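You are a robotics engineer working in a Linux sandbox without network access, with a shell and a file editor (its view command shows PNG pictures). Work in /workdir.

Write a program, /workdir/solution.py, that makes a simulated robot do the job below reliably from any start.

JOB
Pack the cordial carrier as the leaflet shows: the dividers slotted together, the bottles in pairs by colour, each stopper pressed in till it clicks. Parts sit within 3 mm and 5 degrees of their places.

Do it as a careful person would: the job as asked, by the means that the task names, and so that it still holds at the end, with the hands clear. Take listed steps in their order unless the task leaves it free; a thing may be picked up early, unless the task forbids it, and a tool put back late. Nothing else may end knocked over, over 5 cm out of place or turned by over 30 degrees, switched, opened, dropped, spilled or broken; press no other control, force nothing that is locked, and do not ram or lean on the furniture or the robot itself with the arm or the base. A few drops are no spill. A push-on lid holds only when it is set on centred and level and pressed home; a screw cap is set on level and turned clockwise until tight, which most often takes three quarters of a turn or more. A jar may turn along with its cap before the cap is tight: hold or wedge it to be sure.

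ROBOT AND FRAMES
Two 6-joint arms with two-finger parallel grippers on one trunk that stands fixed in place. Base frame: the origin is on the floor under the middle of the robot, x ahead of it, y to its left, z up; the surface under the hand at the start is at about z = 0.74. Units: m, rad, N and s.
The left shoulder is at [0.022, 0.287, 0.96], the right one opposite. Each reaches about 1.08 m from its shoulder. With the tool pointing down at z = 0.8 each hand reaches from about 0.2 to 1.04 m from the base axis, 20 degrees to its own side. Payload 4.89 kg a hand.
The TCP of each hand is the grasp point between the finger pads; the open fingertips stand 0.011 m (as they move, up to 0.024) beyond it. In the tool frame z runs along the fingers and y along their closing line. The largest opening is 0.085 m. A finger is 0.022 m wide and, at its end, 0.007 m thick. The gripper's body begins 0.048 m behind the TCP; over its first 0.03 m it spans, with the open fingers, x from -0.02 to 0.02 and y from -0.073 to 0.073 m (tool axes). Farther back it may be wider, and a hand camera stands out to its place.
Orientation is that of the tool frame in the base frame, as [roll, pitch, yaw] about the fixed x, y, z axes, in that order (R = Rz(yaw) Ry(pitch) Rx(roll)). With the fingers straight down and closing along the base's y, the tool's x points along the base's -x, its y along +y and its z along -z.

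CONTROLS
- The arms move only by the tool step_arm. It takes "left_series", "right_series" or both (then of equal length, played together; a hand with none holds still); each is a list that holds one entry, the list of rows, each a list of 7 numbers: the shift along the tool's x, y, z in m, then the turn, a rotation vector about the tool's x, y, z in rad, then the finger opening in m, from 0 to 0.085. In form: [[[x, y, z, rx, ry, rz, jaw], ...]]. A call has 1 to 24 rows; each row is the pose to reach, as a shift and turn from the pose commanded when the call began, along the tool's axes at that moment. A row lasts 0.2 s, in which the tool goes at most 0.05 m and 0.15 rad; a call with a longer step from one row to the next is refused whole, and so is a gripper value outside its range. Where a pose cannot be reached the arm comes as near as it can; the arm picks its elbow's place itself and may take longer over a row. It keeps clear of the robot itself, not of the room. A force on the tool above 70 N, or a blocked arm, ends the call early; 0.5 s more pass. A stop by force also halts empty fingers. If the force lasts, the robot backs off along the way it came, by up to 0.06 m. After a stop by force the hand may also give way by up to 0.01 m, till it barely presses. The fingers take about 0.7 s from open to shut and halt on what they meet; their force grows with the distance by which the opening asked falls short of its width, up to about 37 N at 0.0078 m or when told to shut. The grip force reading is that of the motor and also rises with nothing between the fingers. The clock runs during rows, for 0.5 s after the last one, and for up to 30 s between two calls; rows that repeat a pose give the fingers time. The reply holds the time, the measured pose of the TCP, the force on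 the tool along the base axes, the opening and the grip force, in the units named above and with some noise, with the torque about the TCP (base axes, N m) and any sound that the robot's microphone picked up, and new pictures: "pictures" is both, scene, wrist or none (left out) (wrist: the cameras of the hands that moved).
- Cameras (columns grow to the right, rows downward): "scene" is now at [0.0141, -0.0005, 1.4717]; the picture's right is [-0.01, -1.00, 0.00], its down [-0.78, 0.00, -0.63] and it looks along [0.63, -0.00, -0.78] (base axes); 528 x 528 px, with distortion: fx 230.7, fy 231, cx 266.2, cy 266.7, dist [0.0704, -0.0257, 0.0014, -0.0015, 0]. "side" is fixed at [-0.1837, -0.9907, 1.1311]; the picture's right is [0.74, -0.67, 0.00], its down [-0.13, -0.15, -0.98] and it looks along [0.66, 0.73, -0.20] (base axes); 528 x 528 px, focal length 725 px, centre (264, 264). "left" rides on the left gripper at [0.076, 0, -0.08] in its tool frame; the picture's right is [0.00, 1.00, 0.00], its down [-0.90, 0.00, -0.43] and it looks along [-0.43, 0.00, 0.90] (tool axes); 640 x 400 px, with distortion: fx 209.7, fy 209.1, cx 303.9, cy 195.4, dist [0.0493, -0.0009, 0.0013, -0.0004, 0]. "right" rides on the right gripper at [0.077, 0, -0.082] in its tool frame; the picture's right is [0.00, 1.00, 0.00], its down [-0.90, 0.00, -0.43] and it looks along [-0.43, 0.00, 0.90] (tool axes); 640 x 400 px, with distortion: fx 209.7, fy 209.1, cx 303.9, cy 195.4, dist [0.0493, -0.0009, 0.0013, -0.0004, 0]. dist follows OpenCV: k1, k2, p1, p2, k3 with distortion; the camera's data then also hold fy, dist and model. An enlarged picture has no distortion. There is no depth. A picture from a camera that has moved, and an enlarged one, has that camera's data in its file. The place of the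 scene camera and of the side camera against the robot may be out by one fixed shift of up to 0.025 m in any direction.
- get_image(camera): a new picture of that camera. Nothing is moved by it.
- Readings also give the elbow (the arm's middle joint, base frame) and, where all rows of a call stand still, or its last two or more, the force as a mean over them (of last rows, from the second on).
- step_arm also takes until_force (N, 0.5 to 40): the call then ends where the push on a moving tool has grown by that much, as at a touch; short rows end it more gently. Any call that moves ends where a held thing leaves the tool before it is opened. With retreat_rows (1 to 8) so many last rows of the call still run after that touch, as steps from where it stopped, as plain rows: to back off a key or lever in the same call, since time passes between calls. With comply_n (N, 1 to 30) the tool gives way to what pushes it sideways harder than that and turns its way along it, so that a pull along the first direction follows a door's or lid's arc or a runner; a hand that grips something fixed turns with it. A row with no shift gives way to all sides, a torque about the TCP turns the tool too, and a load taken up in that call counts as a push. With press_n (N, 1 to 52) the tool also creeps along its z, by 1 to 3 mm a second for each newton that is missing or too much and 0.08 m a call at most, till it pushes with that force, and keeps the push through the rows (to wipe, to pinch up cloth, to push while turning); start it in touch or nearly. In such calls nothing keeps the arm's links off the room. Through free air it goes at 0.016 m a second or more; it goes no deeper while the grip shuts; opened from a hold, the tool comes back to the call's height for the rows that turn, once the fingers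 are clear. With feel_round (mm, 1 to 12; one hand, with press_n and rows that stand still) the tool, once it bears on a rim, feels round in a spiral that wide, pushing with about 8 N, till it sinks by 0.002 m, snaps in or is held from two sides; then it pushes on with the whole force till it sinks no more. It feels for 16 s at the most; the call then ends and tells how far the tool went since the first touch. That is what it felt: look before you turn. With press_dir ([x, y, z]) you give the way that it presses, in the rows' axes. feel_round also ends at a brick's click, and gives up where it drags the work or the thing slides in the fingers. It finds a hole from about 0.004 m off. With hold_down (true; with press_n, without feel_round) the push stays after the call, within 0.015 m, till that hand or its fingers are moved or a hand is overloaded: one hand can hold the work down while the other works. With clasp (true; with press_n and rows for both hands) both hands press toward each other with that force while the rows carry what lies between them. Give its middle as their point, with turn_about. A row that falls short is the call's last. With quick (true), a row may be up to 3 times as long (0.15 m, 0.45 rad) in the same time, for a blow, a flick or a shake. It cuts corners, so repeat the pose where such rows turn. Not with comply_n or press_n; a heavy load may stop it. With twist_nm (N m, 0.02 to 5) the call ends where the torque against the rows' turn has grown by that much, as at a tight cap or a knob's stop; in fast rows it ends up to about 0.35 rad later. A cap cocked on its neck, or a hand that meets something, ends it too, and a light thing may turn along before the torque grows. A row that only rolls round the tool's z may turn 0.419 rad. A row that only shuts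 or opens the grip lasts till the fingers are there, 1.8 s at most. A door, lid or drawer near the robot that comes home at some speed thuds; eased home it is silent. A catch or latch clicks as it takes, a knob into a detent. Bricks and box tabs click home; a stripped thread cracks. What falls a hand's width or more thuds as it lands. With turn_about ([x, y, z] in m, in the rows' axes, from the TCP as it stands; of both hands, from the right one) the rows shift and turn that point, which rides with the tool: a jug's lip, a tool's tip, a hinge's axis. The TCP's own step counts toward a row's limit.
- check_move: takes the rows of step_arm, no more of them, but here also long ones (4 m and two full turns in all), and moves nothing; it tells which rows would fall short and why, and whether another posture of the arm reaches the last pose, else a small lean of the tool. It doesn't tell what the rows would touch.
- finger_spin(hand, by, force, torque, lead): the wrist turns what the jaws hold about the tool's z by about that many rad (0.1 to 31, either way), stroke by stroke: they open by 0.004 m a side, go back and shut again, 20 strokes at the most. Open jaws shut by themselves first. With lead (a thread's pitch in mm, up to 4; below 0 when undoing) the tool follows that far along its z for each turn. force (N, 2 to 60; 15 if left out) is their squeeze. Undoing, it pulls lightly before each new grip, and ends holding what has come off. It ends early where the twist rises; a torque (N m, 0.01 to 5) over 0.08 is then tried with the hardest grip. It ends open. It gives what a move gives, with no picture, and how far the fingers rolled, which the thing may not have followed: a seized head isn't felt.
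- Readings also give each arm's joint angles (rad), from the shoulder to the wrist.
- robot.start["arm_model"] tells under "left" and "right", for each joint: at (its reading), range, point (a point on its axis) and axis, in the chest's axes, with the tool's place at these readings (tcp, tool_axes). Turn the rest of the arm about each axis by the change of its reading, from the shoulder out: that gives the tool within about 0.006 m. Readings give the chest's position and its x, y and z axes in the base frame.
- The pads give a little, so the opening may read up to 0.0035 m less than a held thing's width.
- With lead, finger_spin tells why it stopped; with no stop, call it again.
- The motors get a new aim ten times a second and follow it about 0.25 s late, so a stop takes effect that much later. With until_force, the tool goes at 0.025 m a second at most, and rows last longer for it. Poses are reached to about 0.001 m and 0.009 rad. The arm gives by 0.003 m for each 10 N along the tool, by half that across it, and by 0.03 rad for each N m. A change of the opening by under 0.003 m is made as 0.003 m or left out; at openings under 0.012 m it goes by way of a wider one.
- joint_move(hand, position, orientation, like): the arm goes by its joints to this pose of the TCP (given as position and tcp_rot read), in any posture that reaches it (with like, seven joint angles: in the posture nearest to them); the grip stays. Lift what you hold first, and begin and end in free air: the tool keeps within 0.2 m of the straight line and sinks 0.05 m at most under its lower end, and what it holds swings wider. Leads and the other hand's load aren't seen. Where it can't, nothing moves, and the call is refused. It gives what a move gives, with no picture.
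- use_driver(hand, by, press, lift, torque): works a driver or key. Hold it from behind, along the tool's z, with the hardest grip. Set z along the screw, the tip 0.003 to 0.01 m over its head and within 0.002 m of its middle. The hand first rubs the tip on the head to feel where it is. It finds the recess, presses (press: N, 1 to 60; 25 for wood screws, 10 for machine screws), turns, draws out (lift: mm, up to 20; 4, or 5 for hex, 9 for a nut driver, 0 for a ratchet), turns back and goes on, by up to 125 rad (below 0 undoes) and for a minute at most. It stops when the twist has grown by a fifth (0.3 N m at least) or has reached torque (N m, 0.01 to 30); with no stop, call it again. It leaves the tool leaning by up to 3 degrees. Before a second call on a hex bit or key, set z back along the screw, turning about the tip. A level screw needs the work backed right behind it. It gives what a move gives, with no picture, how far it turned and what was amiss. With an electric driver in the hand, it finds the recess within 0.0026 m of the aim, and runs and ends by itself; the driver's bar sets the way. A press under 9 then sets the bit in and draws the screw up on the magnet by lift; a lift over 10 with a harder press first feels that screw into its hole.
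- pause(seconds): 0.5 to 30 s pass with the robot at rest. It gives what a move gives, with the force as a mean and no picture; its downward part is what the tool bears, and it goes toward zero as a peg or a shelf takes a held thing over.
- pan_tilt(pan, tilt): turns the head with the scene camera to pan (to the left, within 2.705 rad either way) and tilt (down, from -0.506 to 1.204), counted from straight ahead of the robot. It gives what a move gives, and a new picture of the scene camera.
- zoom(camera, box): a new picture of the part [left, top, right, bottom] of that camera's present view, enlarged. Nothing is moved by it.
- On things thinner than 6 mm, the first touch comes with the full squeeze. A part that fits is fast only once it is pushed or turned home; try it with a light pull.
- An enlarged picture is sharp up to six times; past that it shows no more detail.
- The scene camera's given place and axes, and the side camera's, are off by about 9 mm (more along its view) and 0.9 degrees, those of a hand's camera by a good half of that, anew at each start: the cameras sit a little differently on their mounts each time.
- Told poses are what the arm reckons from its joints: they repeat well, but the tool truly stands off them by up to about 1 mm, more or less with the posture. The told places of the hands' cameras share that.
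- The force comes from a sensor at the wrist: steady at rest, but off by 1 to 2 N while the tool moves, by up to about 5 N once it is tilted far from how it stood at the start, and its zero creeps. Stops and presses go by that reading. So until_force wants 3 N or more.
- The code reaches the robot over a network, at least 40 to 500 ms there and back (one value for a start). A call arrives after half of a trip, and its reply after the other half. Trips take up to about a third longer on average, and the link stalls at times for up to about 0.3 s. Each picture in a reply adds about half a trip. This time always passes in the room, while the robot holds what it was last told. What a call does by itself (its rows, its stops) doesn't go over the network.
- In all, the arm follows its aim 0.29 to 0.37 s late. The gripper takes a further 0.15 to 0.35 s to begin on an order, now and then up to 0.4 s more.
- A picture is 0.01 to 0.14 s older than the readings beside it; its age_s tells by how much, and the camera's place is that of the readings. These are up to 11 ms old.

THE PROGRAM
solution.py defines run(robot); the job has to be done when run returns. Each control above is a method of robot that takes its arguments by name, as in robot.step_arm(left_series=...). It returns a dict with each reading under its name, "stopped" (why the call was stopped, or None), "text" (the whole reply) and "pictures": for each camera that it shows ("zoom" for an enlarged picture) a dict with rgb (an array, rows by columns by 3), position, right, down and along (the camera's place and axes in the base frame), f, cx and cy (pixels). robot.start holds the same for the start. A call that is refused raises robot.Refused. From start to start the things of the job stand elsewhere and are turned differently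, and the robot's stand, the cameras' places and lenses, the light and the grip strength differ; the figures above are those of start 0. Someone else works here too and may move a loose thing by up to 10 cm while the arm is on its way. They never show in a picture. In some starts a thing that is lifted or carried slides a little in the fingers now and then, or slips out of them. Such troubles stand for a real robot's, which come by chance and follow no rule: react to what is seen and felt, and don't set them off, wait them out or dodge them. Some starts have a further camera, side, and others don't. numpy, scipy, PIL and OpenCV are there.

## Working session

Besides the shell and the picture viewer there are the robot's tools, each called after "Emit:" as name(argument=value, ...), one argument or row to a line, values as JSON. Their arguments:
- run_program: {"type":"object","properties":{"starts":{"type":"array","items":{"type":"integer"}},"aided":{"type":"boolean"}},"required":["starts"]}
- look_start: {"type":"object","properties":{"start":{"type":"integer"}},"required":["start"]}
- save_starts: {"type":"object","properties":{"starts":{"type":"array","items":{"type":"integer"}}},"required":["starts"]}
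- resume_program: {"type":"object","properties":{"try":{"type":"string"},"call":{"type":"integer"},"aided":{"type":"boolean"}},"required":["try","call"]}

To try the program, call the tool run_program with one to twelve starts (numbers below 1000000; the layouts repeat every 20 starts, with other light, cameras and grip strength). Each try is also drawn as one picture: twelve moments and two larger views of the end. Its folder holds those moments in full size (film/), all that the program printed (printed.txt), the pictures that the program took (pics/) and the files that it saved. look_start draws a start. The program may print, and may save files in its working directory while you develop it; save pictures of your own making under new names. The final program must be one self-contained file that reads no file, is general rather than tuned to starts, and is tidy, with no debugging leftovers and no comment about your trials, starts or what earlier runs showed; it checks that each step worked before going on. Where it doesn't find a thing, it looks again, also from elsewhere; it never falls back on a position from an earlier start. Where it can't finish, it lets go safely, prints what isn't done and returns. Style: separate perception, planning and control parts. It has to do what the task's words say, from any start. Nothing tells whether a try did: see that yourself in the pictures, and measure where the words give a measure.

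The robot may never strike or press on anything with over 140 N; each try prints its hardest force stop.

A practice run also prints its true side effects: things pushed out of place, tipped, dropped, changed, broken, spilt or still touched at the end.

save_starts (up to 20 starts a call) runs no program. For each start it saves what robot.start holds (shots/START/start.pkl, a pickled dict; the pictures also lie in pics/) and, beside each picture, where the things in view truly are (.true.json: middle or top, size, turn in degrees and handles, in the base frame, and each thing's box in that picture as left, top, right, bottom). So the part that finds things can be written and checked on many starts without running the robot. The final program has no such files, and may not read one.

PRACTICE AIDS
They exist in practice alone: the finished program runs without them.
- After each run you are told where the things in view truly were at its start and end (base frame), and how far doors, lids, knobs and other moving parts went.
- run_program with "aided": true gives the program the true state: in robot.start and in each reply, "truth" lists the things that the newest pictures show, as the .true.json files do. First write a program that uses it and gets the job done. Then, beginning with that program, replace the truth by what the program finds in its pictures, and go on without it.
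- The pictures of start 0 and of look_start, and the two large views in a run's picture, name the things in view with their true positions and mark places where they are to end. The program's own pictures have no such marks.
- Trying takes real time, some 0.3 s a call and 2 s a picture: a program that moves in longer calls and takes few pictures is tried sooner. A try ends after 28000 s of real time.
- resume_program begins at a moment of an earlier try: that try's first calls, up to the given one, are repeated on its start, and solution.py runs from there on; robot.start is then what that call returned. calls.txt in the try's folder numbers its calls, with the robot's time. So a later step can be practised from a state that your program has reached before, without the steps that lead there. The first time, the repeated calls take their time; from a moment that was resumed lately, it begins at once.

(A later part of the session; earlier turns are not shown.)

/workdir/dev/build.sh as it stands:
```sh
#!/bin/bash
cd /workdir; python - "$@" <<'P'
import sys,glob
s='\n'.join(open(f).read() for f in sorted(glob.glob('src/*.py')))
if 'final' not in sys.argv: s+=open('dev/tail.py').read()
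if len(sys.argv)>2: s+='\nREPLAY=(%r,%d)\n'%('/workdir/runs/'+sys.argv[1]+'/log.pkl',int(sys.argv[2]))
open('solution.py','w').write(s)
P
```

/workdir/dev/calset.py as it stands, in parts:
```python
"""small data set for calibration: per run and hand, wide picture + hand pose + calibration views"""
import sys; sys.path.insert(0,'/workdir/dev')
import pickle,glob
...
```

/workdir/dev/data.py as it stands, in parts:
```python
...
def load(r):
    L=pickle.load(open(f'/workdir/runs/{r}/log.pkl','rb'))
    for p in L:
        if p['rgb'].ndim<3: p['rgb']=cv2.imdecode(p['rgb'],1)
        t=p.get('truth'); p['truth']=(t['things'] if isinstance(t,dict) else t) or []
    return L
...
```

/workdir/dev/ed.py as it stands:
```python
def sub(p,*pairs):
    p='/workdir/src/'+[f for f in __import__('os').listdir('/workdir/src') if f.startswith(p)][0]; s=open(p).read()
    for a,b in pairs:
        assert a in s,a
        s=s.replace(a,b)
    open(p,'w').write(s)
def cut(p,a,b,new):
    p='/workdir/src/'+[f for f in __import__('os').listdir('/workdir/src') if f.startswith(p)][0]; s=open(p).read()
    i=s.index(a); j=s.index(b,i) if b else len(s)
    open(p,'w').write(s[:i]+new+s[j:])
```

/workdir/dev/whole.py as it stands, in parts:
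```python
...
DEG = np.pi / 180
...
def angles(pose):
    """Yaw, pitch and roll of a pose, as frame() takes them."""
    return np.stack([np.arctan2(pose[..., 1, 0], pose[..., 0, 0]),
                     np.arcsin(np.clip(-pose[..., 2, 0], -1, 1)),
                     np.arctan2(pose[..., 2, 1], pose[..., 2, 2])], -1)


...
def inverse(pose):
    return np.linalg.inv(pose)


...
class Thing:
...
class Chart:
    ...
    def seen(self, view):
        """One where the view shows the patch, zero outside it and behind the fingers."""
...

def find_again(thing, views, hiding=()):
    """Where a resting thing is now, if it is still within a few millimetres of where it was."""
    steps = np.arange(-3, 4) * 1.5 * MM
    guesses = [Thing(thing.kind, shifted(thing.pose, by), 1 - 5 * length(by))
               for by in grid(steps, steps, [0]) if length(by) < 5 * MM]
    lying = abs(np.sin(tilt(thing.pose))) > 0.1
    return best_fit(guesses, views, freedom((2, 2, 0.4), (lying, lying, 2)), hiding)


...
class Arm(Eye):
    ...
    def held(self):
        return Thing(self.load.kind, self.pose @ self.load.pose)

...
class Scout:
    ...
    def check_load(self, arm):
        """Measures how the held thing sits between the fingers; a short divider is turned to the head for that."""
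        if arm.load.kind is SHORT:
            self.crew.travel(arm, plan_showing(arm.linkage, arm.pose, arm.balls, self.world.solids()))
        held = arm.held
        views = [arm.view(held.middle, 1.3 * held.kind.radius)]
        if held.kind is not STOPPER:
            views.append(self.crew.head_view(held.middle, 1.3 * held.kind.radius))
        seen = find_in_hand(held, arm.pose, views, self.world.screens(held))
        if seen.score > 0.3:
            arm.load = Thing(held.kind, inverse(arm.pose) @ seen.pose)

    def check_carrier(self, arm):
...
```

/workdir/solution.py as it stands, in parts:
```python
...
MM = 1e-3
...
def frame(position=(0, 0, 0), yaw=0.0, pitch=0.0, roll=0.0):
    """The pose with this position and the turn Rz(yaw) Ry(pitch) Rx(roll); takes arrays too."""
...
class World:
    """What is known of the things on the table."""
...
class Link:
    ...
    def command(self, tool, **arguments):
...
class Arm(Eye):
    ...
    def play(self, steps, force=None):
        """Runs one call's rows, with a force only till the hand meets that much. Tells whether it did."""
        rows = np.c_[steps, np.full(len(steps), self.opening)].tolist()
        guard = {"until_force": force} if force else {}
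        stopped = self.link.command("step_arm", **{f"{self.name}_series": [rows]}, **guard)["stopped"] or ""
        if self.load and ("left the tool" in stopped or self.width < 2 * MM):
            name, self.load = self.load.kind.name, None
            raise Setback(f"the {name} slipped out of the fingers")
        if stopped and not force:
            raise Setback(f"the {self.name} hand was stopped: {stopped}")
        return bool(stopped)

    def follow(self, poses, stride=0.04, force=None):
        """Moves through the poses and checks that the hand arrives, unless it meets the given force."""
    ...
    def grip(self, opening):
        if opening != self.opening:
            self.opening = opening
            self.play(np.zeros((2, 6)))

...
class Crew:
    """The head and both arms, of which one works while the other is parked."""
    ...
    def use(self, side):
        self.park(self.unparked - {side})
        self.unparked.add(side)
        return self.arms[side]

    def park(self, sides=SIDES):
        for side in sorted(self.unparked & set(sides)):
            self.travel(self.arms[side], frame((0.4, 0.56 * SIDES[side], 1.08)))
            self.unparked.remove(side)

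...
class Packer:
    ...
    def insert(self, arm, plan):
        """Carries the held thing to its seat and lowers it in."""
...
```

```bash
cd /workdir && for r in runs/011_*; do echo $r; awk '/plan_step.*short divider/{f=1} /plan_step handle/{f=0} f' $r/log.txt | grep -v "plan_step\|examine\|search\|survey" | sed -E 's/\.0([],])/\1/g; s/ t0 / /; s/ T0//; s/find_in_hand short /H/; s/find_again short /A/; s/check_carrier carrie/C/; s/ \[[0-9.,-]+\] +ERR/ E/; s/fill.*//' | cut -d' ' -f3- | tr '\n' '|' | cut -c1-1500; echo; done
```

```text
runs/011_start1
A 0.89 E[0.9,-0.1,0.5] moved[-0.6,-0.1,0.1] |C 0.83 E[1.4,0,1.1][-0] |H 0.84 [822.9,-17.1,927.3] t1 ERR[1.9,-0.1,1.3] slid[0.1,-1.3,1.1][0.1,-0.5,0.3] |C 0.85 E[0.9,0.2,1.1][-0] |lower False [-0.1,0.3,55] |H 0.78 E[1.5,0,1.5] T1 slid[-0.1,-0.2,-0.4][0,0.1,-0] |C 0.87 E[1.4,0.6,1.1][-0.4] |lower False [0.1,-0.6,60] |H 0.78 E[1.9,-0.1,1.6] T1 slid[-0,0.4,0.4][-0.2,0.1,-0.2] |C 0.87 E[1.4,0.5,1.1][-0.5] |lower True [0.4,0.3,0.5] |A 0.92 E[0.8,-0.5,0.7] moved[-0.1,-0.8,0] |C 0.82 E[0.7,0.4,1.1][-0.5] |H 0.82 [823.8,-74.3,927] t1 ERR[1.8,-0.3,1] slid[-0.5,-1.4,0.2][0.1,0.3,0.3] |C 0.84 E[0.4,0.1,1.1][-0.5] |lower True [0.8,0.3,0.1] |

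runs/011_start13
A 0.92 E[-0.4,0.6,0.7] moved[-0.1,-0.8,0] |C 0.80 E[-0.6,1.9,-0][0.2] |H 0.82 E[1.4,2.1,-1.6] slid[1.5,-0.5,-2.1][0.4,-0.3,0.4] |C 0.79 E[-0.4,1.4,-0][0.3] |lower True [0.9,-0.6,-1.4] |A 0.91 E[-0.4,0.8,-0.3] moved[-0.3,-0.9,-0] |C 0.81 E[-0.4,2.1,-0][0.2] |H 0.78 [671.4,-19.5,923.6] t1 ERR[1.4,2.5,-1.4] slid[2.1,-0.8,-0.9][0.3,-1.3,0.2] |C 0.89 E[-0.4,2.1,-0][0.2] |lower False [-0.2,-0.3,53.4] |H 0.79 E[1.8,1.7,-1.8] T1 slid[0.1,-0.1,-0.1][0,0.2,-0.1] |C 0.87 E[-0.9,2.3,-0][0.1] |lower False [0,-0.1,57.5] |H 0.76 [667.9,-19,881.1] t3 ERR[1.9,2,-0.9] T5 slid[-1,0.1,0.6][0.1,3.5,0] |C 0.90 E[-0.2,1.7,-0][-0.4] |lower True [0.2,0.8,0.7] |

runs/011_start19
A 0.94 E[-0.9,-0.2,0.8] moved[-0.7,0,0] |C 0.93 E[-0.3,0.1,0.9][0.1] |H 0.77 E[-0,-0.2,0.6] slid[0.3,-1.1,-1.1][-0.2,-0.1,0.2] |C 0.91 E[-0.6,0,0.9][0.1] |lower True [0.2,-0.1,-1.1] |A 0.94 E[-0.8,-0,0.4] moved[-0.3,-0,0.1] |C 0.92 E[0.1,0.6,0.9][0.3] |H 0.81 E[0,-0.4,0.4] slid[0,-1.2,-0.4][-0.1,-0.2,0.1] |C 0.89 E[-0.1,0.7,0.9][0.2] |lower True [0.3,-0.4,-0.7] |

runs/011_start2
A 0.90 E[0.4,-0.1,1.7] moved[-0.3,-0.8,-0.1] |C 0.88 E[0.8,0.8,1.9][0.1] |H 0.87 E[1.6,1.2,0.1] slid[1.2,-0.8,-1.8][0.2,-0.4,0.4] |C 0.83 E[0.8,0.7,1.9][0.1] |lower True [0.8,-0,-1.1] |A 0.84 E[0.7,0,1.5] moved[0.1,-0.9,0] |C 0.91 E[0.7,1,1.9][0.2] |H 0.87 E[1.8,1.1,0.9] slid[1.1,-0.7,-0.8][0.2,-0.1,0.4] |C 0.90 E[0.6,0.8,1.9][0.2] |lower True [0.3,0.3,-1.4] |

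runs/011_start3
A 0.93 E[0.8,-0.7,0.1] moved[0.3,-0,0.1] |EVENT [] stopped in row 5 (right hand): the held thing left the tool; the commanded pose is now the measured one|PRINT left short divider: the short divider slipped out of the fingers|A 0.93 E[0.6,-0.1,0.7] moved[-0.5,0.3,0] |C 0.90 E[0.5,-0.7,1.2][0.1] |H 0.84 E[0.4,0,2.9] slid[-0.7,-0.6,2.4][0.1,-0.3,0] |C 0.91 E[0.7,-0.5,1.2][0] |lower True [0.7,0.1,2] |A 0.94 E[0.1,-0.6,1] moved[-0.4,0.2,-0] |C 0.91 E[0.6,-0.6,1.2][-0.3] |H 0.79 E[0.6,0.2,2.4] slid[-0.3,-0.8,1.5][-0,-0.2,-0] |C 0.89 E[0.5,-0.7,1.2][-0.2] |lower True [0.3,-0.4,1.6] |

runs/011_start5
A 0.88 E[0.9,-1.3,-1.2] moved[0.6,0.5,0.1] |C 0.93 E[0.2,-1.8,0.2][-0.1] |H 0.88 E[-0.3,-1.2,0.7] slid[-0.9,0.3,1.8][-0.3,-0,-0.3] |C 0.89 E[0.7,-1.8,0.2][-0.1] |lower True [0.2,-0.2,0.8] |A 0.88 E[0.2,-1.4,-0.4] moved[0.4,0.6,0] |C 0.91 E[0.4,-2.1,0.2][0.1] |H 0.87 E[0.3,-1.6,0.6] slid[-0.7,0.5,1.1][-0.2,-0.1,-0.3] |C 0.87 E[0.5,-1.7,0.2][0] |lower True [-0,-0.7,0.2] |

runs/011_start8
A 0.91 E[0.3,0.3,-0.6] moved[0.4,1.3,0.1] |C 0.88 E[0.3,-0.6,0.6][0.1] |H 0.83 [621.4,132.5,925] t1 ERR[1.4,-0.5,-1] slid[0.5,1.2,0.1][-0.2,-0.3,-0.4] |C 0.89 E[0.2,-0.6,0.6][0.1] |lower True [-0,0.2,-1] |A 0.93 E[-0,0,-0.2] moved[0.1,1.1,0.2] |C 0.92 E[-0.2,-0.7,0.6][0.5] |H 0.82 [619.5,76.3,926.8] t1 ERR[-0.5,0.3,1.8] slid[-0.6,0.8,2.2][0.1,-0.3,-0.6] |C 0.86 E[-0.1,-0.4,0.6][0.6] |lower True [0.7,0.3,1.3] |

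runs/011_start9
A 0.90 E[1,-0.8,-0.2] moved[0.2,0.3,0.2] |C 0.93 E[1.2,-1.1,1.2][0.1] |H 0.82 E[2,-1.5,0.1] slid[0.9,0.9,0.2][0.1,-0.3,-0.1] |C 0.92 E[1,-0.9,1.2][0.1] |lower True [-1.1,0.2,-1.3] |A 0.93 E[1,-0.8,0.2] moved[0,0.5,0.2] |C 0.94 E[1.4,-1.3,1.2][0.4] |H 0.77 [772.5,24.3,926.6] t1 ERR[0.5,-0.7,1.6] slid[-1,-0.9,1.1][0.1,-0.6,0.1] |C 0.90 E[1.4,-1.2,1.2][0.4] |lower True [0.2,0.2,0.3] |
```

```bash
cd /workdir && python - <<'E'
import sys; sys.path.insert(0,'/workdir/dev')
from ed import *
sub('e_',('''        if self.load and ("left the tool" in stopped or self.width < 2 * MM):
''','''        if "left the tool" in stopped:
            self.link.command("pause", seconds=1)
        if self.load and self.width < 2 * MM:
'''))
E
cat src/*.py > solution.py && cat >> solution.py <<'E'

def run(robot):
    w = World(); crew = Crew(robot, w)
    T = robot.start['truth']; T = T['things'] if isinstance(T, dict) else T
    c = np.array([x for x in T if x['name'] == 'bottle carrier'][0]['centre'])
    crew.park(); arm = crew.use('right'); arm.grip(0)
    arm.follow([frame((c[0], c[1], 1.0)), frame((c[0], c[1], 0.81))])
    arm.follow([frame((c[0] - 0.042 - 0.04, c[1], 0.81))], 0.004)
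    arm.follow([frame((c[0] - 0.06, c[1], 0.81)), frame((c[0] - 0.06, c[1], 1.0))], 0.01)
    crew.park()
E
```

```text
(no output)
```

Emit:
run_program(
  starts=[0],
  aided=true,
)

```text
start 0: the program ran to its end; ended at 33 s after 10 calls; force stops 0; side effects: none; picture: runs/013_start0/film.png
truly, at the start (base frame, m): short divider middle [0.64, -0.2, 0.782], turned 0.0 degrees; short divider middle [0.64, -0.26, 0.782], turned 0.0 degrees; handle divider middle [0.775, -0.28, 0.818], turned -90.0 degrees; elderflower gift bottle middle [0.615, 0.31, 0.81], turned 12.0 degrees; elderflower gift bottle middle [0.61, 0.12, 0.81], turned -90.0 degrees; rosehip gift bottle middle [0.59, 0.198, 0.81], turned 168.0 degrees; rosehip gift bottle middle [0.699, 0.22, 0.81], turned -19.0 degrees; sloe gift bottle middle [0.693, 0.335, 0.81], turned 82.0 degrees; sloe gift bottle middle [0.709, 0.112, 0.81], turned 87.0 degrees; cork stopper middle [0.513, -0.39, 0.754], turned 98.0 degrees; cork stopper middle [0.541, -0.336, 0.765], turned -96.0 degrees; cork stopper middle [0.64, -0.399, 0.769], turned -90.0 degrees; cork stopper middle [0.64, -0.341, 0.769], turned -90.0 degrees; cork stopper middle [0.698, -0.399, 0.769], turned -90.0 degrees; cork stopper middle [0.673, -0.3, 0.765], turned 100.0 degrees; bottle carrier middle [0.67, -0.045, 0.786], turned -90.0 degrees
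truly, at the end (base frame, m): short divider middle [0.64, -0.2, 0.782], turned 0.0 degrees; short divider middle [0.64, -0.26, 0.782], turned 0.0 degrees; handle divider middle [0.775, -0.28, 0.818], turned -90.0 degrees; elderflower gift bottle middle [0.615, 0.31, 0.81], turned 12.0 degrees; elderflower gift bottle middle [0.61, 0.12, 0.81], turned -90.0 degrees; rosehip gift bottle middle [0.59, 0.198, 0.81], turned 168.0 degrees; rosehip gift bottle middle [0.699, 0.22, 0.81], turned -19.0 degrees; sloe gift bottle middle [0.693, 0.335, 0.81], turned 82.0 degrees; sloe gift bottle middle [0.709, 0.112, 0.81], turned 87.0 degrees; cork stopper middle [0.513, -0.39, 0.754], turned 98.0 degrees; cork stopper middle [0.541, -0.336, 0.765], turned -96.0 degrees; cork stopper middle [0.64, -0.399, 0.769], turned -90.0 degrees; cork stopper middle [0.64, -0.341, 0.769], turned -90.0 degrees; cork stopper middle [0.698, -0.399, 0.769], turned -90.0 degrees; cork stopper middle [0.673, -0.3, 0.765], turned 100.0 degrees
```

View /workdir/runs/013_start0/film.png

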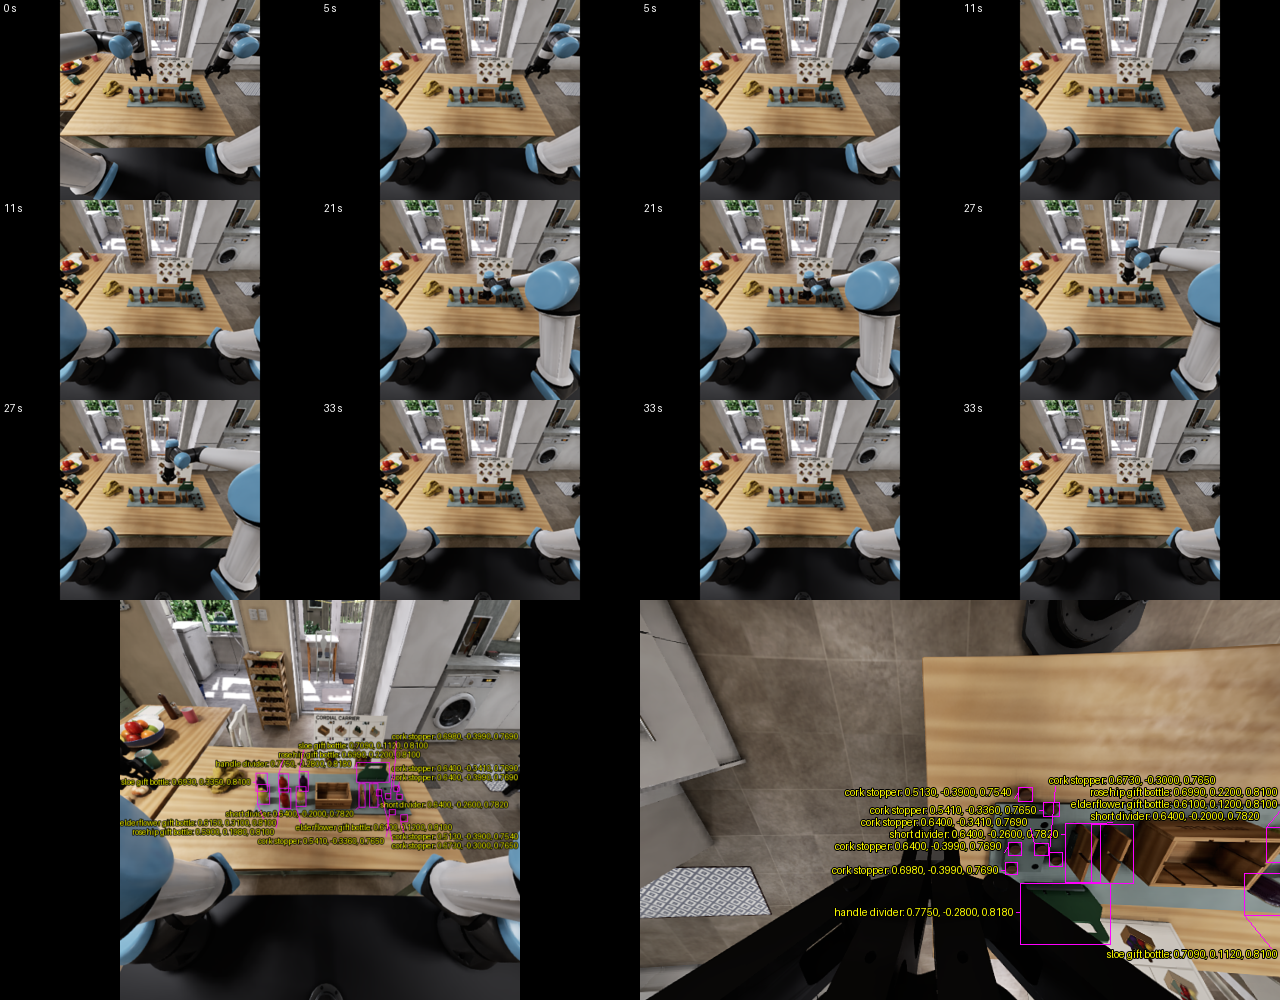

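```bash
cd /workdir && ls runs/013_start0 runs/013_start0/film
```

```text
runs/013_start0:
calls.txt
film
film.png
pics
printed.txt
solution.py

runs/013_start0/film:
00_0s.png
01_5s.png
02_5s.png
03_11s.png
04_11s.png
05_21s.png
06_21s.png
07_27s.png
08_27s.png
09_33s.png
10_33s.png
11_33s.png
```

```bash
cd /workdir && pkill -f "for r in 011" ; pkill -f cases.py; python - <<'E'
import sys; sys.path.insert(0,'/workdir/dev')
from ed import *
cut('c_','def find_again','def find_again','''def steadied(before, after):
    """A board's new pose between the fingers, less what they rule out and what is too small to trust."""
    pinched = frame((0, 0, -15 * MM))
    move = inverse(pinched) @ after @ inverse(before) @ pinched
    (aside, _, along), pitch = move[:3, 3], angles(move)[1]
    trusted = frame((aside * (abs(aside) > 3 * MM), 0, along), pitch=pitch * (abs(pitch) > 1.5 * DEG))
    return pinched @ trusted @ inverse(pinched) @ before


''')
sub('f_',('''            arm.load = Thing(held.kind, inverse(arm.pose) @ seen.pose)
''','''            pose = inverse(arm.pose) @ seen.pose
            arm.load = Thing(held.kind, pose if held.kind.round else steadied(arm.load.pose, pose))
'''))
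E
dev/build.sh; python -c "import solution"
```

```text
(no output)
```

Emit:
run_program(
  starts=[2,5,9,6,7,10,14,15,16,17],
  aided=true,
)

```text
start 2: the program ran to its end; ended at 1377 s after 800 calls; force stops 0; side effects: none; picture: runs/014_start2/film.png
truly, at the start (base frame, m): short divider middle [0.69, -0.2, 0.782], turned 0.0 degrees; short divider middle [0.69, -0.26, 0.782], turned 0.0 degrees; handle divider middle [0.825, -0.28, 0.818], turned -90.0 degrees; elderflower gift bottle middle [0.671, 0.318, 0.81], turned -69.0 degrees; elderflower gift bottle middle [0.645, 0.134, 0.81], turned -99.0 degrees; rosehip gift bottle middle [0.66, 0.205, 0.81], turned -90.0 degrees; rosehip gift bottle middle [0.735, 0.215, 0.81], turned -47.0 degrees; sloe gift bottle middle [0.77, 0.29, 0.81], turned -90.0 degrees; sloe gift bottle middle [0.77, 0.12, 0.81], turned -90.0 degrees; cork stopper middle [0.563, -0.427, 0.754], turned -65.0 degrees; cork stopper middle [0.641, -0.305, 0.765], turned 149.0 degrees; cork stopper middle [0.696, -0.493, 0.754], turned 124.0 degrees; cork stopper middle [0.69, -0.341, 0.769], turned -90.0 degrees; cork stopper middle [0.797, -0.396, 0.763], turned 88.0 degrees; cork stopper middle [0.748, -0.341, 0.769], turned -90.0 degrees; bottle carrier middle [0.72, -0.045, 0.786], turned -90.0 degrees
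truly, at the end (base frame, m): short divider middle [0.721, -0.016, 0.79], turned 0.0 degrees; short divider middle [0.722, -0.071, 0.79], turned 1.0 degrees; handle divider middle [0.721, -0.044, 0.826], turned -89.0 degrees; elderflower gift bottle middle [0.748, 0.012, 0.818], turned -87.0 degrees; elderflower gift bottle middle [0.692, 0.012, 0.818], turned -112.0 degrees; rosehip gift bottle middle [0.748, -0.043, 0.818], turned -107.0 degrees; rosehip gift bottle middle [0.692, -0.045, 0.818], turned -63.0 degrees; sloe gift bottle middle [0.694, -0.101, 0.818], turned -121.0 degrees; sloe gift bottle middle [0.75, -0.1, 0.818], turned -106.0 degrees; cork stopper middle [0.692, -0.045, 0.877], turned -46.0 degrees; cork stopper middle [0.748, -0.043, 0.877], turned -121.0 degrees; cork stopper middle [0.694, -0.101, 0.877], turned 0.0 degrees; cork stopper middle [0.75, -0.1, 0.877], turned -73.0 degrees; cork stopper middle [0.692, 0.012, 0.877], turned 124.0 degrees; cork stopper middle [0.748, 0.012, 0.877], turned -60.0 degrees
stopper of the near purple bottle: no stopper that could be taken is in sight
stopper of the near purple bottle: no stopper that could be taken is in sight
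stopper of the near purple bottle: it is not in its bottle
The carrier is packed.

start 5: the program ran to its end; ended at 1232 s after 671 calls; force stops 0; side effects: none; picture: runs/014_start5/film.png
truly, at the start (base frame, m): short divider middle [0.69, -0.15, 0.782], turned 0.0 degrees; short divider middle [0.69, -0.21, 0.782], turned 0.0 degrees; handle divider middle [0.825, -0.23, 0.818], turned -90.0 degrees; elderflower gift bottle middle [0.66, 0.34, 0.81], turned -90.0 degrees; elderflower gift bottle middle [0.637, 0.166, 0.81], turned -113.0 degrees; rosehip gift bottle middle [0.66, 0.255, 0.81], turned -90.0 degrees; rosehip gift bottle middle [0.806, 0.238, 0.81], turned 38.0 degrees; sloe gift bottle middle [0.8, 0.343, 0.81], turned -90.0 degrees; sloe gift bottle middle [0.77, 0.17, 0.81], turned -90.0 degrees; cork stopper middle [0.56, -0.38, 0.754], turned 48.0 degrees; cork stopper middle [0.577, -0.296, 0.751], turned -112.0 degrees; cork stopper middle [0.694, -0.38, 0.765], turned 50.0 degrees; cork stopper middle [0.69, -0.291, 0.769], turned -90.0 degrees; cork stopper middle [0.702, -0.448, 0.751], turned 36.0 degrees; cork stopper middle [0.744, -0.244, 0.763], turned 4.0 degrees; bottle carrier middle [0.72, 0.005, 0.786], turned -90.0 degrees
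truly, at the end (base frame, m): short divider middle [0.72, 0.033, 0.79], turned 0.0 degrees; short divider middle [0.72, -0.023, 0.79], turned 0.0 degrees; handle divider middle [0.72, 0.005, 0.826], turned -90.0 degrees; elderflower gift bottle middle [0.692, 0.06, 0.818], turned -118.0 degrees; elderflower gift bottle middle [0.748, 0.061, 0.818], turned -111.0 degrees; rosehip gift bottle middle [0.748, 0.005, 0.818], turned -109.0 degrees; rosehip gift bottle middle [0.692, 0.005, 0.818], turned 23.0 degrees; sloe gift bottle middle [0.693, -0.052, 0.818], turned -119.0 degrees; sloe gift bottle middle [0.748, -0.051, 0.818], turned -106.0 degrees; cork stopper middle [0.748, 0.061, 0.877], turned 81.0 degrees; cork stopper middle [0.693, -0.052, 0.877], turned -152.0 degrees; cork stopper middle [0.748, 0.005, 0.877], turned 126.0 degrees; cork stopper middle [0.748, -0.051, 0.877], turned -75.0 degrees; cork stopper middle [0.692, 0.06, 0.877], turned 151.0 degrees; cork stopper middle [0.692, 0.005, 0.877], turned -68.0 degrees
stopper of the near yellow bottle: it is not in its bottle
The carrier is packed.

start 9: the program ran to its end; ended at 1063 s after 595 calls; force stops 0; side effects: none; picture: runs/014_start9/film.png
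truly, at the start (base frame, m): short divider middle [0.74, -0.1, 0.782], turned 0.0 degrees; short divider middle [0.74, -0.16, 0.782], turned 0.0 degrees; handle divider middle [0.875, -0.18, 0.818], turned -90.0 degrees; elderflower gift bottle middle [0.694, 0.391, 0.81], turned -130.0 degrees; elderflower gift bottle middle [0.71, 0.22, 0.81], turned -90.0 degrees; rosehip gift bottle middle [0.71, 0.305, 0.81], turned -90.0 degrees; rosehip gift bottle middle [0.86, 0.293, 0.81], turned 73.0 degrees; sloe gift bottle middle [0.79, 0.407, 0.81], turned -93.0 degrees; sloe gift bottle middle [0.834, 0.202, 0.81], turned -62.0 degrees; cork stopper middle [0.63, -0.288, 0.755], turned 77.0 degrees; cork stopper middle [0.629, -0.232, 0.754], turned -139.0 degrees; cork stopper middle [0.74, -0.299, 0.769], turned -90.0 degrees; cork stopper middle [0.74, -0.241, 0.769], turned -90.0 degrees; cork stopper middle [0.844, -0.334, 0.765], turned 121.0 degrees; cork stopper middle [0.798, -0.241, 0.769], turned -90.0 degrees; bottle carrier middle [0.77, 0.055, 0.786], turned -90.0 degrees
truly, at the end (base frame, m): short divider middle [0.772, 0.082, 0.79], turned 0.0 degrees; short divider middle [0.771, 0.025, 0.79], turned 0.0 degrees; handle divider middle [0.771, 0.054, 0.826], turned -90.0 degrees; elderflower gift bottle middle [0.8, 0.11, 0.818], turned -146.0 degrees; elderflower gift bottle middle [0.743, 0.11, 0.818], turned -102.0 degrees; rosehip gift bottle middle [0.743, 0.055, 0.818], turned -106.0 degrees; rosehip gift bottle middle [0.799, 0.055, 0.818], turned 59.0 degrees; sloe gift bottle middle [0.799, -0.003, 0.818], turned -126.0 degrees; sloe gift bottle middle [0.742, -0.002, 0.818], turned -80.0 degrees; cork stopper middle [0.742,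 -0.002, 0.877], turned -116.0 degrees; cork stopper middle [0.799, 0.055, 0.877], turned -140.0 degrees; cork stopper middle [0.799, -0.003, 0.877], turned -74.0 degrees; cork stopper middle [0.743, 0.11, 0.877], turned -62.0 degrees; cork stopper middle [0.8, 0.11, 0.877], turned 149.0 degrees; cork stopper middle [0.743, 0.055, 0.877], turned -76.0 degrees
The carrier is packed.

start 6: the program ran to its end; ended at 1038 s after 569 calls; force stops 0; side effects: none; picture: runs/014_start6/film.png
truly, at the start (base frame, m): short divider middle [0.64, -0.15, 0.782], turned 0.0 degrees; short divider middle [0.64, -0.21, 0.782], turned 0.0 degrees; handle divider middle [0.775, -0.23, 0.818], turned -90.0 degrees; elderflower gift bottle middle [0.627, 0.358, 0.81], turned -11.0 degrees; elderflower gift bottle middle [0.61, 0.17, 0.81], turned -90.0 degrees; rosehip gift bottle middle [0.61, 0.255, 0.81], turned -90.0 degrees; rosehip gift bottle middle [0.744, 0.261, 0.81], turned 11.0 degrees; sloe gift bottle middle [0.737, 0.357, 0.81], turned 89.0 degrees; sloe gift bottle middle [0.749, 0.157, 0.81], turned 26.0 degrees; cork stopper middle [0.525, -0.383, 0.754], turned -114.0 degrees; cork stopper middle [0.512, -0.261, 0.754], turned -158.0 degrees; cork stopper middle [0.648, -0.394, 0.765], turned -45.0 degrees; cork stopper middle [0.675, -0.259, 0.765], turned -91.0 degrees; cork stopper middle [0.728, -0.36, 0.765], turned -123.0 degrees; cork stopper middle [0.736, -0.286, 0.765], turned 47.0 degrees; bottle carrier middle [0.67, 0.005, 0.786], turned -90.0 degrees
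truly, at the end (base frame, m): short divider middle [0.671, 0.032, 0.79], turned 0.0 degrees; short divider middle [0.672, -0.023, 0.79], turned 0.0 degrees; handle divider middle [0.671, 0.005, 0.826], turned -90.0 degrees; elderflower gift bottle middle [0.698, 0.061, 0.818], turned -38.0 degrees; elderflower gift bottle middle [0.643, 0.062, 0.818], turned -103.0 degrees; rosehip gift bottle middle [0.698, 0.005, 0.818], turned -105.0 degrees; rosehip gift bottle middle [0.642, 0.004, 0.818], turned -16.0 degrees; sloe gift bottle middle [0.642, -0.052, 0.818], turned 60.0 degrees; sloe gift bottle middle [0.699, -0.05, 0.818], turned 11.0 degrees; cork stopper middle [0.642, 0.004, 0.877], turned -98.0 degrees; cork stopper middle [0.698, 0.061, 0.877], turned -130.0 degrees; cork stopper middle [0.643, 0.062, 0.877], turned 15.0 degrees; cork stopper middle [0.642, -0.052, 0.877], turned -14.0 degrees; cork stopper middle [0.698, 0.005, 0.877], turned -92.0 degrees; cork stopper middle [0.699, -0.05, 0.877], turned 65.0 degrees
The carrier is packed.

start 7: the program ran to its end; ended at 930 s after 557 calls; force stops 0; side effects: none; picture: runs/014_start7/film.png
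truly, at the start (base frame, m): short divider middle [0.64, -0.2, 0.782], turned 0.0 degrees; short divider middle [0.64, -0.26, 0.782], turned 0.0 degrees; handle divider middle [0.775, -0.28, 0.818], turned -90.0 degrees; elderflower gift bottle middle [0.61, 0.29, 0.81], turned -90.0 degrees; elderflower gift bottle middle [0.61, 0.12, 0.81], turned -90.0 degrees; rosehip gift bottle middle [0.61, 0.205, 0.81], turned -90.0 degrees; rosehip gift bottle middle [0.72, 0.205, 0.81], turned -90.0 degrees; sloe gift bottle middle [0.699, 0.354, 0.81], turned 73.0 degrees; sloe gift bottle middle [0.735, 0.127, 0.81], turned -33.0 degrees; cork stopper middle [0.551, -0.425, 0.765], turned 147.0 degrees; cork stopper middle [0.515, -0.296, 0.754], turned 60.0 degrees; cork stopper middle [0.64, -0.399, 0.769], turned -90.0 degrees; cork stopper middle [0.64, -0.341, 0.769], turned -90.0 degrees; cork stopper middle [0.722, -0.432, 0.765], turned -118.0 degrees; cork stopper middle [0.698, -0.341, 0.769], turned -90.0 degrees; bottle carrier middle [0.67, -0.045, 0.786], turned -90.0 degrees
truly, at the end (base frame, m): short divider middle [0.67, -0.018, 0.79], turned 0.0 degrees; short divider middle [0.67, -0.073, 0.79], turned 0.0 degrees; handle divider middle [0.669, -0.046, 0.826], turned -90.0 degrees; elderflower gift bottle middle [0.643, 0.011, 0.818], turned -117.0 degrees; elderflower gift bottle middle [0.698, 0.012, 0.818], turned -90.0 degrees; rosehip gift bottle middle [0.699, -0.045, 0.818], turned -107.0 degrees; rosehip gift bottle middle [0.643, -0.045, 0.818], turned -106.0 degrees; sloe gift bottle middle [0.641, -0.101, 0.818], turned 42.0 degrees; sloe gift bottle middle [0.698, -0.101, 0.818], turned -46.0 degrees; cork stopper middle [0.698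, -0.101, 0.877], turned 149.0 degrees; cork stopper middle [0.698, 0.012, 0.877], turned 76.0 degrees; cork stopper middle [0.643, -0.045, 0.877], turned -60.0 degrees; cork stopper middle [0.643, 0.011, 0.877], turned -55.0 degrees; cork stopper middle [0.699, -0.045, 0.877], turned -79.0 degrees; cork stopper middle [0.641, -0.101, 0.877], turned -64.0 degrees
The carrier is packed.

start 10: the program ran to its end; ended at 940 s after 568 calls; force stops 0; side effects: none; picture: runs/014_start10/film.png
truly, at the start (base frame, m): short divider middle [0.69, -0.1, 0.782], turned 0.0 degrees; short divider middle [0.69, -0.16, 0.782], turned 0.0 degrees; handle divider middle [0.825, -0.18, 0.818], turned -90.0 degrees; elderflower gift bottle middle [0.644, 0.454, 0.81], turned -176.0 degrees; elderflower gift bottle middle [0.669, 0.231, 0.81], turned -9.0 degrees; rosehip gift bottle middle [0.66, 0.305, 0.81], turned -90.0 degrees; rosehip gift bottle middle [0.77, 0.305, 0.81], turned -90.0 degrees; sloe gift bottle middle [0.755, 0.431, 0.81], turned -67.0 degrees; sloe gift bottle middle [0.748, 0.205, 0.81], turned 127.0 degrees; cork stopper middle [0.536, -0.298, 0.754], turned -128.0 degrees; cork stopper middle [0.64, -0.201, 0.765], turned -110.0 degrees; cork stopper middle [0.683, -0.336, 0.765], turned -118.0 degrees; cork stopper middle [0.69, -0.241, 0.769], turned -90.0 degrees; cork stopper middle [0.748, -0.299, 0.769], turned -90.0 degrees; cork stopper middle [0.748, -0.241, 0.769], turned -90.0 degrees; bottle carrier middle [0.72, 0.055, 0.786], turned -90.0 degrees
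truly, at the end (base frame, m): short divider middle [0.721, 0.082, 0.79], turned 0.0 degrees; short divider middle [0.721, 0.025, 0.79], turned 0.0 degrees; handle divider middle [0.721, 0.054, 0.826], turned -90.0 degrees; elderflower gift bottle middle [0.749, 0.11, 0.818], turned 152.0 degrees; elderflower gift bottle middle [0.692, 0.11, 0.818], turned -23.0 degrees; rosehip gift bottle middle [0.749, 0.054, 0.818], turned -105.0 degrees; rosehip gift bottle middle [0.693, 0.055, 0.818], turned -104.0 degrees; sloe gift bottle middle [0.692, -0.003, 0.818], turned -98.0 degrees; sloe gift bottle middle [0.749, -0.002, 0.818], turned 111.0 degrees; cork stopper middle [0.749, 0.11, 0.877], turned -99.0 degrees; cork stopper middle [0.749, -0.002, 0.877], turned 163.0 degrees; cork stopper middle [0.749, 0.054, 0.877], turned -58.0 degrees; cork stopper middle [0.692, 0.11, 0.877], turned -76.0 degrees; cork stopper middle [0.693, 0.055, 0.877], turned -64.0 degrees; cork stopper middle [0.692, -0.003, 0.877], turned -74.0 degrees
The carrier is packed.

start 14: the program ran to its end; ended at 1220 s after 643 calls; force stops 0; side effects: none; picture: runs/014_start14/film.png
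truly, at the start (base frame, m): short divider middle [0.79, -0.15, 0.782], turned 0.0 degrees; short divider middle [0.79, -0.21, 0.782], turned 0.0 degrees; handle divider middle [0.925, -0.23, 0.818], turned -90.0 degrees; elderflower gift bottle middle [0.76, 0.34, 0.81], turned -90.0 degrees; elderflower gift bottle middle [0.76, 0.17, 0.81], turned -90.0 degrees; rosehip gift bottle middle [0.76, 0.255, 0.81], turned -90.0 degrees; rosehip gift bottle middle [0.87, 0.255, 0.81], turned -90.0 degrees; sloe gift bottle middle [0.888, 0.323, 0.81], turned -135.0 degrees; sloe gift bottle middle [0.87, 0.17, 0.81], turned -90.0 degrees; cork stopper middle [0.671, -0.398, 0.754], turned 97.0 degrees; cork stopper middle [0.67, -0.293, 0.754], turned -124.0 degrees; cork stopper middle [0.805, -0.441, 0.752], turned -173.0 degrees; cork stopper middle [0.79, -0.291, 0.769], turned -90.0 degrees; cork stopper middle [0.868, -0.421, 0.751], turned 27.0 degrees; cork stopper middle [0.848, -0.291, 0.769], turned -90.0 degrees; bottle carrier middle [0.82, 0.005, 0.786], turned -90.0 degrees
truly, at the end (base frame, m): short divider middle [0.822, 0.033, 0.79], turned 0.0 degrees; short divider middle [0.822, -0.023, 0.79], turned 1.0 degrees; handle divider middle [0.822, 0.005, 0.826], turned -90.0 degrees; elderflower gift bottle middle [0.85, 0.062, 0.818], turned -105.0 degrees; elderflower gift bottle middle [0.793, 0.061, 0.818], turned -104.0 degrees; rosehip gift bottle middle [0.793, 0.005, 0.818], turned -104.0 degrees; rosehip gift bottle middle [0.849, 0.005, 0.818], turned -105.0 degrees; sloe gift bottle middle [0.792, -0.052, 0.818], turned -164.0 degrees; sloe gift bottle middle [0.852, -0.05, 0.818], turned -105.0 degrees; cork stopper middle [0.85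, 0.062, 0.877], turned 130.0 degrees; cork stopper middle [0.849, 0.005, 0.877], turned -123.0 degrees; cork stopper middle [0.793, 0.005, 0.877], turned 113.0 degrees; cork stopper middle [0.793, 0.061, 0.877], turned -62.0 degrees; cork stopper middle [0.792, -0.052, 0.877], turned -55.0 degrees; cork stopper middle [0.852, -0.05, 0.877], turned -75.0 degrees
stopper of the near red bottle: the stopper slipped out of the fingers
The carrier is packed.

start 15: the program ran to its end; ended at 1030 s after 578 calls; force stops 0; side effects: none; picture: runs/014_start15/film.png
truly, at the start (base frame, m): short divider middle [0.74, -0.15, 0.782], turned 0.0 degrees; short divider middle [0.74, -0.21, 0.782], turned 0.0 degrees; handle divider middle [0.875, -0.23, 0.818], turned -90.0 degrees; elderflower gift bottle middle [0.693, 0.371, 0.81], turned -115.0 degrees; elderflower gift bottle middle [0.699, 0.18, 0.81], turned 49.0 degrees; rosehip gift bottle middle [0.71, 0.255, 0.81], turned -90.0 degrees; rosehip gift bottle middle [0.82, 0.255, 0.81], turned -90.0 degrees; sloe gift bottle middle [0.797, 0.329, 0.81], turned 134.0 degrees; sloe gift bottle middle [0.8, 0.185, 0.81], turned -86.0 degrees; cork stopper middle [0.583, -0.359, 0.754], turned -66.0 degrees; cork stopper middle [0.616, -0.269, 0.754], turned -62.0 degrees; cork stopper middle [0.74, -0.349, 0.769], turned -90.0 degrees; cork stopper middle [0.743, -0.244, 0.763], turned 178.0 degrees; cork stopper middle [0.781, -0.415, 0.752], turned 179.0 degrees; cork stopper middle [0.798, -0.291, 0.769], turned -90.0 degrees; bottle carrier middle [0.77, 0.005, 0.786], turned -90.0 degrees
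truly, at the end (base frame, m): short divider middle [0.77, 0.032, 0.79], turned 0.0 degrees; short divider middle [0.771, -0.024, 0.79], turned 0.0 degrees; handle divider middle [0.771, 0.005, 0.826], turned -90.0 degrees; elderflower gift bottle middle [0.741, 0.061, 0.818], turned -146.0 degrees; elderflower gift bottle middle [0.797, 0.06, 0.818], turned 50.0 degrees; rosehip gift bottle middle [0.742, 0.005, 0.818], turned -103.0 degrees; rosehip gift bottle middle [0.798, 0.004, 0.818], turned -106.0 degrees; sloe gift bottle middle [0.799, -0.052, 0.818], turned 107.0 degrees; sloe gift bottle middle [0.742, -0.053, 0.818], turned -101.0 degrees; cork stopper middle [0.797, 0.06, 0.877], turned -34.0 degrees; cork stopper middle [0.798, 0.004, 0.877], turned -48.0 degrees; cork stopper middle [0.741, 0.061, 0.877], turned -59.0 degrees; cork stopper middle [0.742, 0.005, 0.877], turned 139.0 degrees; cork stopper middle [0.742, -0.053, 0.877], turned -84.0 degrees; cork stopper middle [0.799, -0.052, 0.877], turned -75.0 degrees
The carrier is packed.

start 16: the program ran to its end; ended at 965 s after 578 calls; force stops 0; side effects: none; picture: runs/014_start16/film.png
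truly, at the start (base frame, m): short divider middle [0.69, -0.15, 0.782], turned 0.0 degrees; short divider middle [0.69, -0.21, 0.782], turned 0.0 degrees; handle divider middle [0.825, -0.23, 0.818], turned -90.0 degrees; elderflower gift bottle middle [0.66, 0.34, 0.81], turned -90.0 degrees; elderflower gift bottle middle [0.66, 0.17, 0.81], turned -90.0 degrees; rosehip gift bottle middle [0.645, 0.254, 0.81], turned -45.0 degrees; rosehip gift bottle middle [0.742, 0.241, 0.81], turned 81.0 degrees; sloe gift bottle middle [0.805, 0.323, 0.81], turned 19.0 degrees; sloe gift bottle middle [0.746, 0.17, 0.81], turned 96.0 degrees; cork stopper middle [0.56, -0.35, 0.754], turned 165.0 degrees; cork stopper middle [0.565, -0.29, 0.754], turned -166.0 degrees; cork stopper middle [0.69, -0.349, 0.769], turned -90.0 degrees; cork stopper middle [0.69, -0.291, 0.769], turned -90.0 degrees; cork stopper middle [0.792, -0.352, 0.765], turned -40.0 degrees; cork stopper middle [0.748, -0.291, 0.769], turned -90.0 degrees; bottle carrier middle [0.72, 0.005, 0.786], turned -90.0 degrees
truly, at the end (base frame, m): short divider middle [0.721, 0.032, 0.79], turned 0.0 degrees; short divider middle [0.722, -0.024, 0.79], turned 0.0 degrees; handle divider middle [0.721, 0.004, 0.826], turned -90.0 degrees; elderflower gift bottle middle [0.694, 0.061, 0.818], turned -120.0 degrees; elderflower gift bottle middle [0.749, 0.061, 0.818], turned -90.0 degrees; rosehip gift bottle middle [0.75, 0.004, 0.818], turned -61.0 degrees; rosehip gift bottle middle [0.694, 0.005, 0.818], turned 66.0 degrees; sloe gift bottle middle [0.694, -0.051, 0.818], turned -14.0 degrees; sloe gift bottle middle [0.749, -0.053, 0.818], turned 83.0 degrees; cork stopper middle [0.749, 0.061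, 0.877], turned -171.0 degrees; cork stopper middle [0.749, -0.053, 0.877], turned -161.0 degrees; cork stopper middle [0.694, -0.051, 0.877], turned -71.0 degrees; cork stopper middle [0.694, 0.005, 0.877], turned -77.0 degrees; cork stopper middle [0.75, 0.004, 0.877], turned -13.0 degrees; cork stopper middle [0.694, 0.061, 0.877], turned -59.0 degrees
The carrier is packed.

start 17: the program ran to its end; ended at 937 s after 562 calls; force stops 0; side effects: none; picture: runs/014_start17/film.png
truly, at the start (base frame, m): short divider middle [0.69, -0.15, 0.782], turned 0.0 degrees; short divider middle [0.69, -0.21, 0.782], turned 0.0 degrees; handle divider middle [0.825, -0.23, 0.818], turned -90.0 degrees; elderflower gift bottle middle [0.66, 0.34, 0.81], turned -90.0 degrees; elderflower gift bottle middle [0.66, 0.17, 0.81], turned -90.0 degrees; rosehip gift bottle middle [0.66, 0.255, 0.81], turned -90.0 degrees; rosehip gift bottle middle [0.753, 0.275, 0.81], turned 73.0 degrees; sloe gift bottle middle [0.803, 0.387, 0.81], turned -162.0 degrees; sloe gift bottle middle [0.748, 0.144, 0.81], turned -70.0 degrees; cork stopper middle [0.646, -0.386, 0.765], turned -142.0 degrees; cork stopper middle [0.557, -0.329, 0.754], turned -60.0 degrees; cork stopper middle [0.69, -0.349, 0.769], turned -90.0 degrees; cork stopper middle [0.69, -0.291, 0.769], turned -90.0 degrees; cork stopper middle [0.752, -0.379, 0.765], turned 129.0 degrees; cork stopper middle [0.751, -0.26, 0.765], turned 110.0 degrees; bottle carrier middle [0.72, 0.005, 0.786], turned -90.0 degrees
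truly, at the end (base frame, m): short divider middle [0.721, 0.035, 0.79], turned 1.0 degrees; short divider middle [0.722, -0.021, 0.79], turned 1.0 degrees; handle divider middle [0.721, 0.006, 0.826], turned -89.0 degrees; elderflower gift bottle middle [0.692, 0.062, 0.818], turned -121.0 degrees; elderflower gift bottle middle [0.749, 0.065, 0.818], turned -91.0 degrees; rosehip gift bottle middle [0.749, 0.007, 0.818], turned -105.0 degrees; rosehip gift bottle middle [0.693, 0.006, 0.818], turned 58.0 degrees; sloe gift bottle middle [0.694, -0.05, 0.818], turned 170.0 degrees; sloe gift bottle middle [0.749, -0.049, 0.818], turned -84.0 degrees; cork stopper middle [0.749, 0.007, 0.877], turned -80.0 degrees; cork stopper middle [0.749, 0.065, 0.877], turned -29.0 degrees; cork stopper middle [0.693, 0.006, 0.877], turned -56.0 degrees; cork stopper middle [0.692, 0.062, 0.877], turned -73.0 degrees; cork stopper middle [0.749, -0.049, 0.877], turned 160.0 degrees; cork stopper middle [0.694, -0.05, 0.877], turned -174.0 degrees
The carrier is packed.
```

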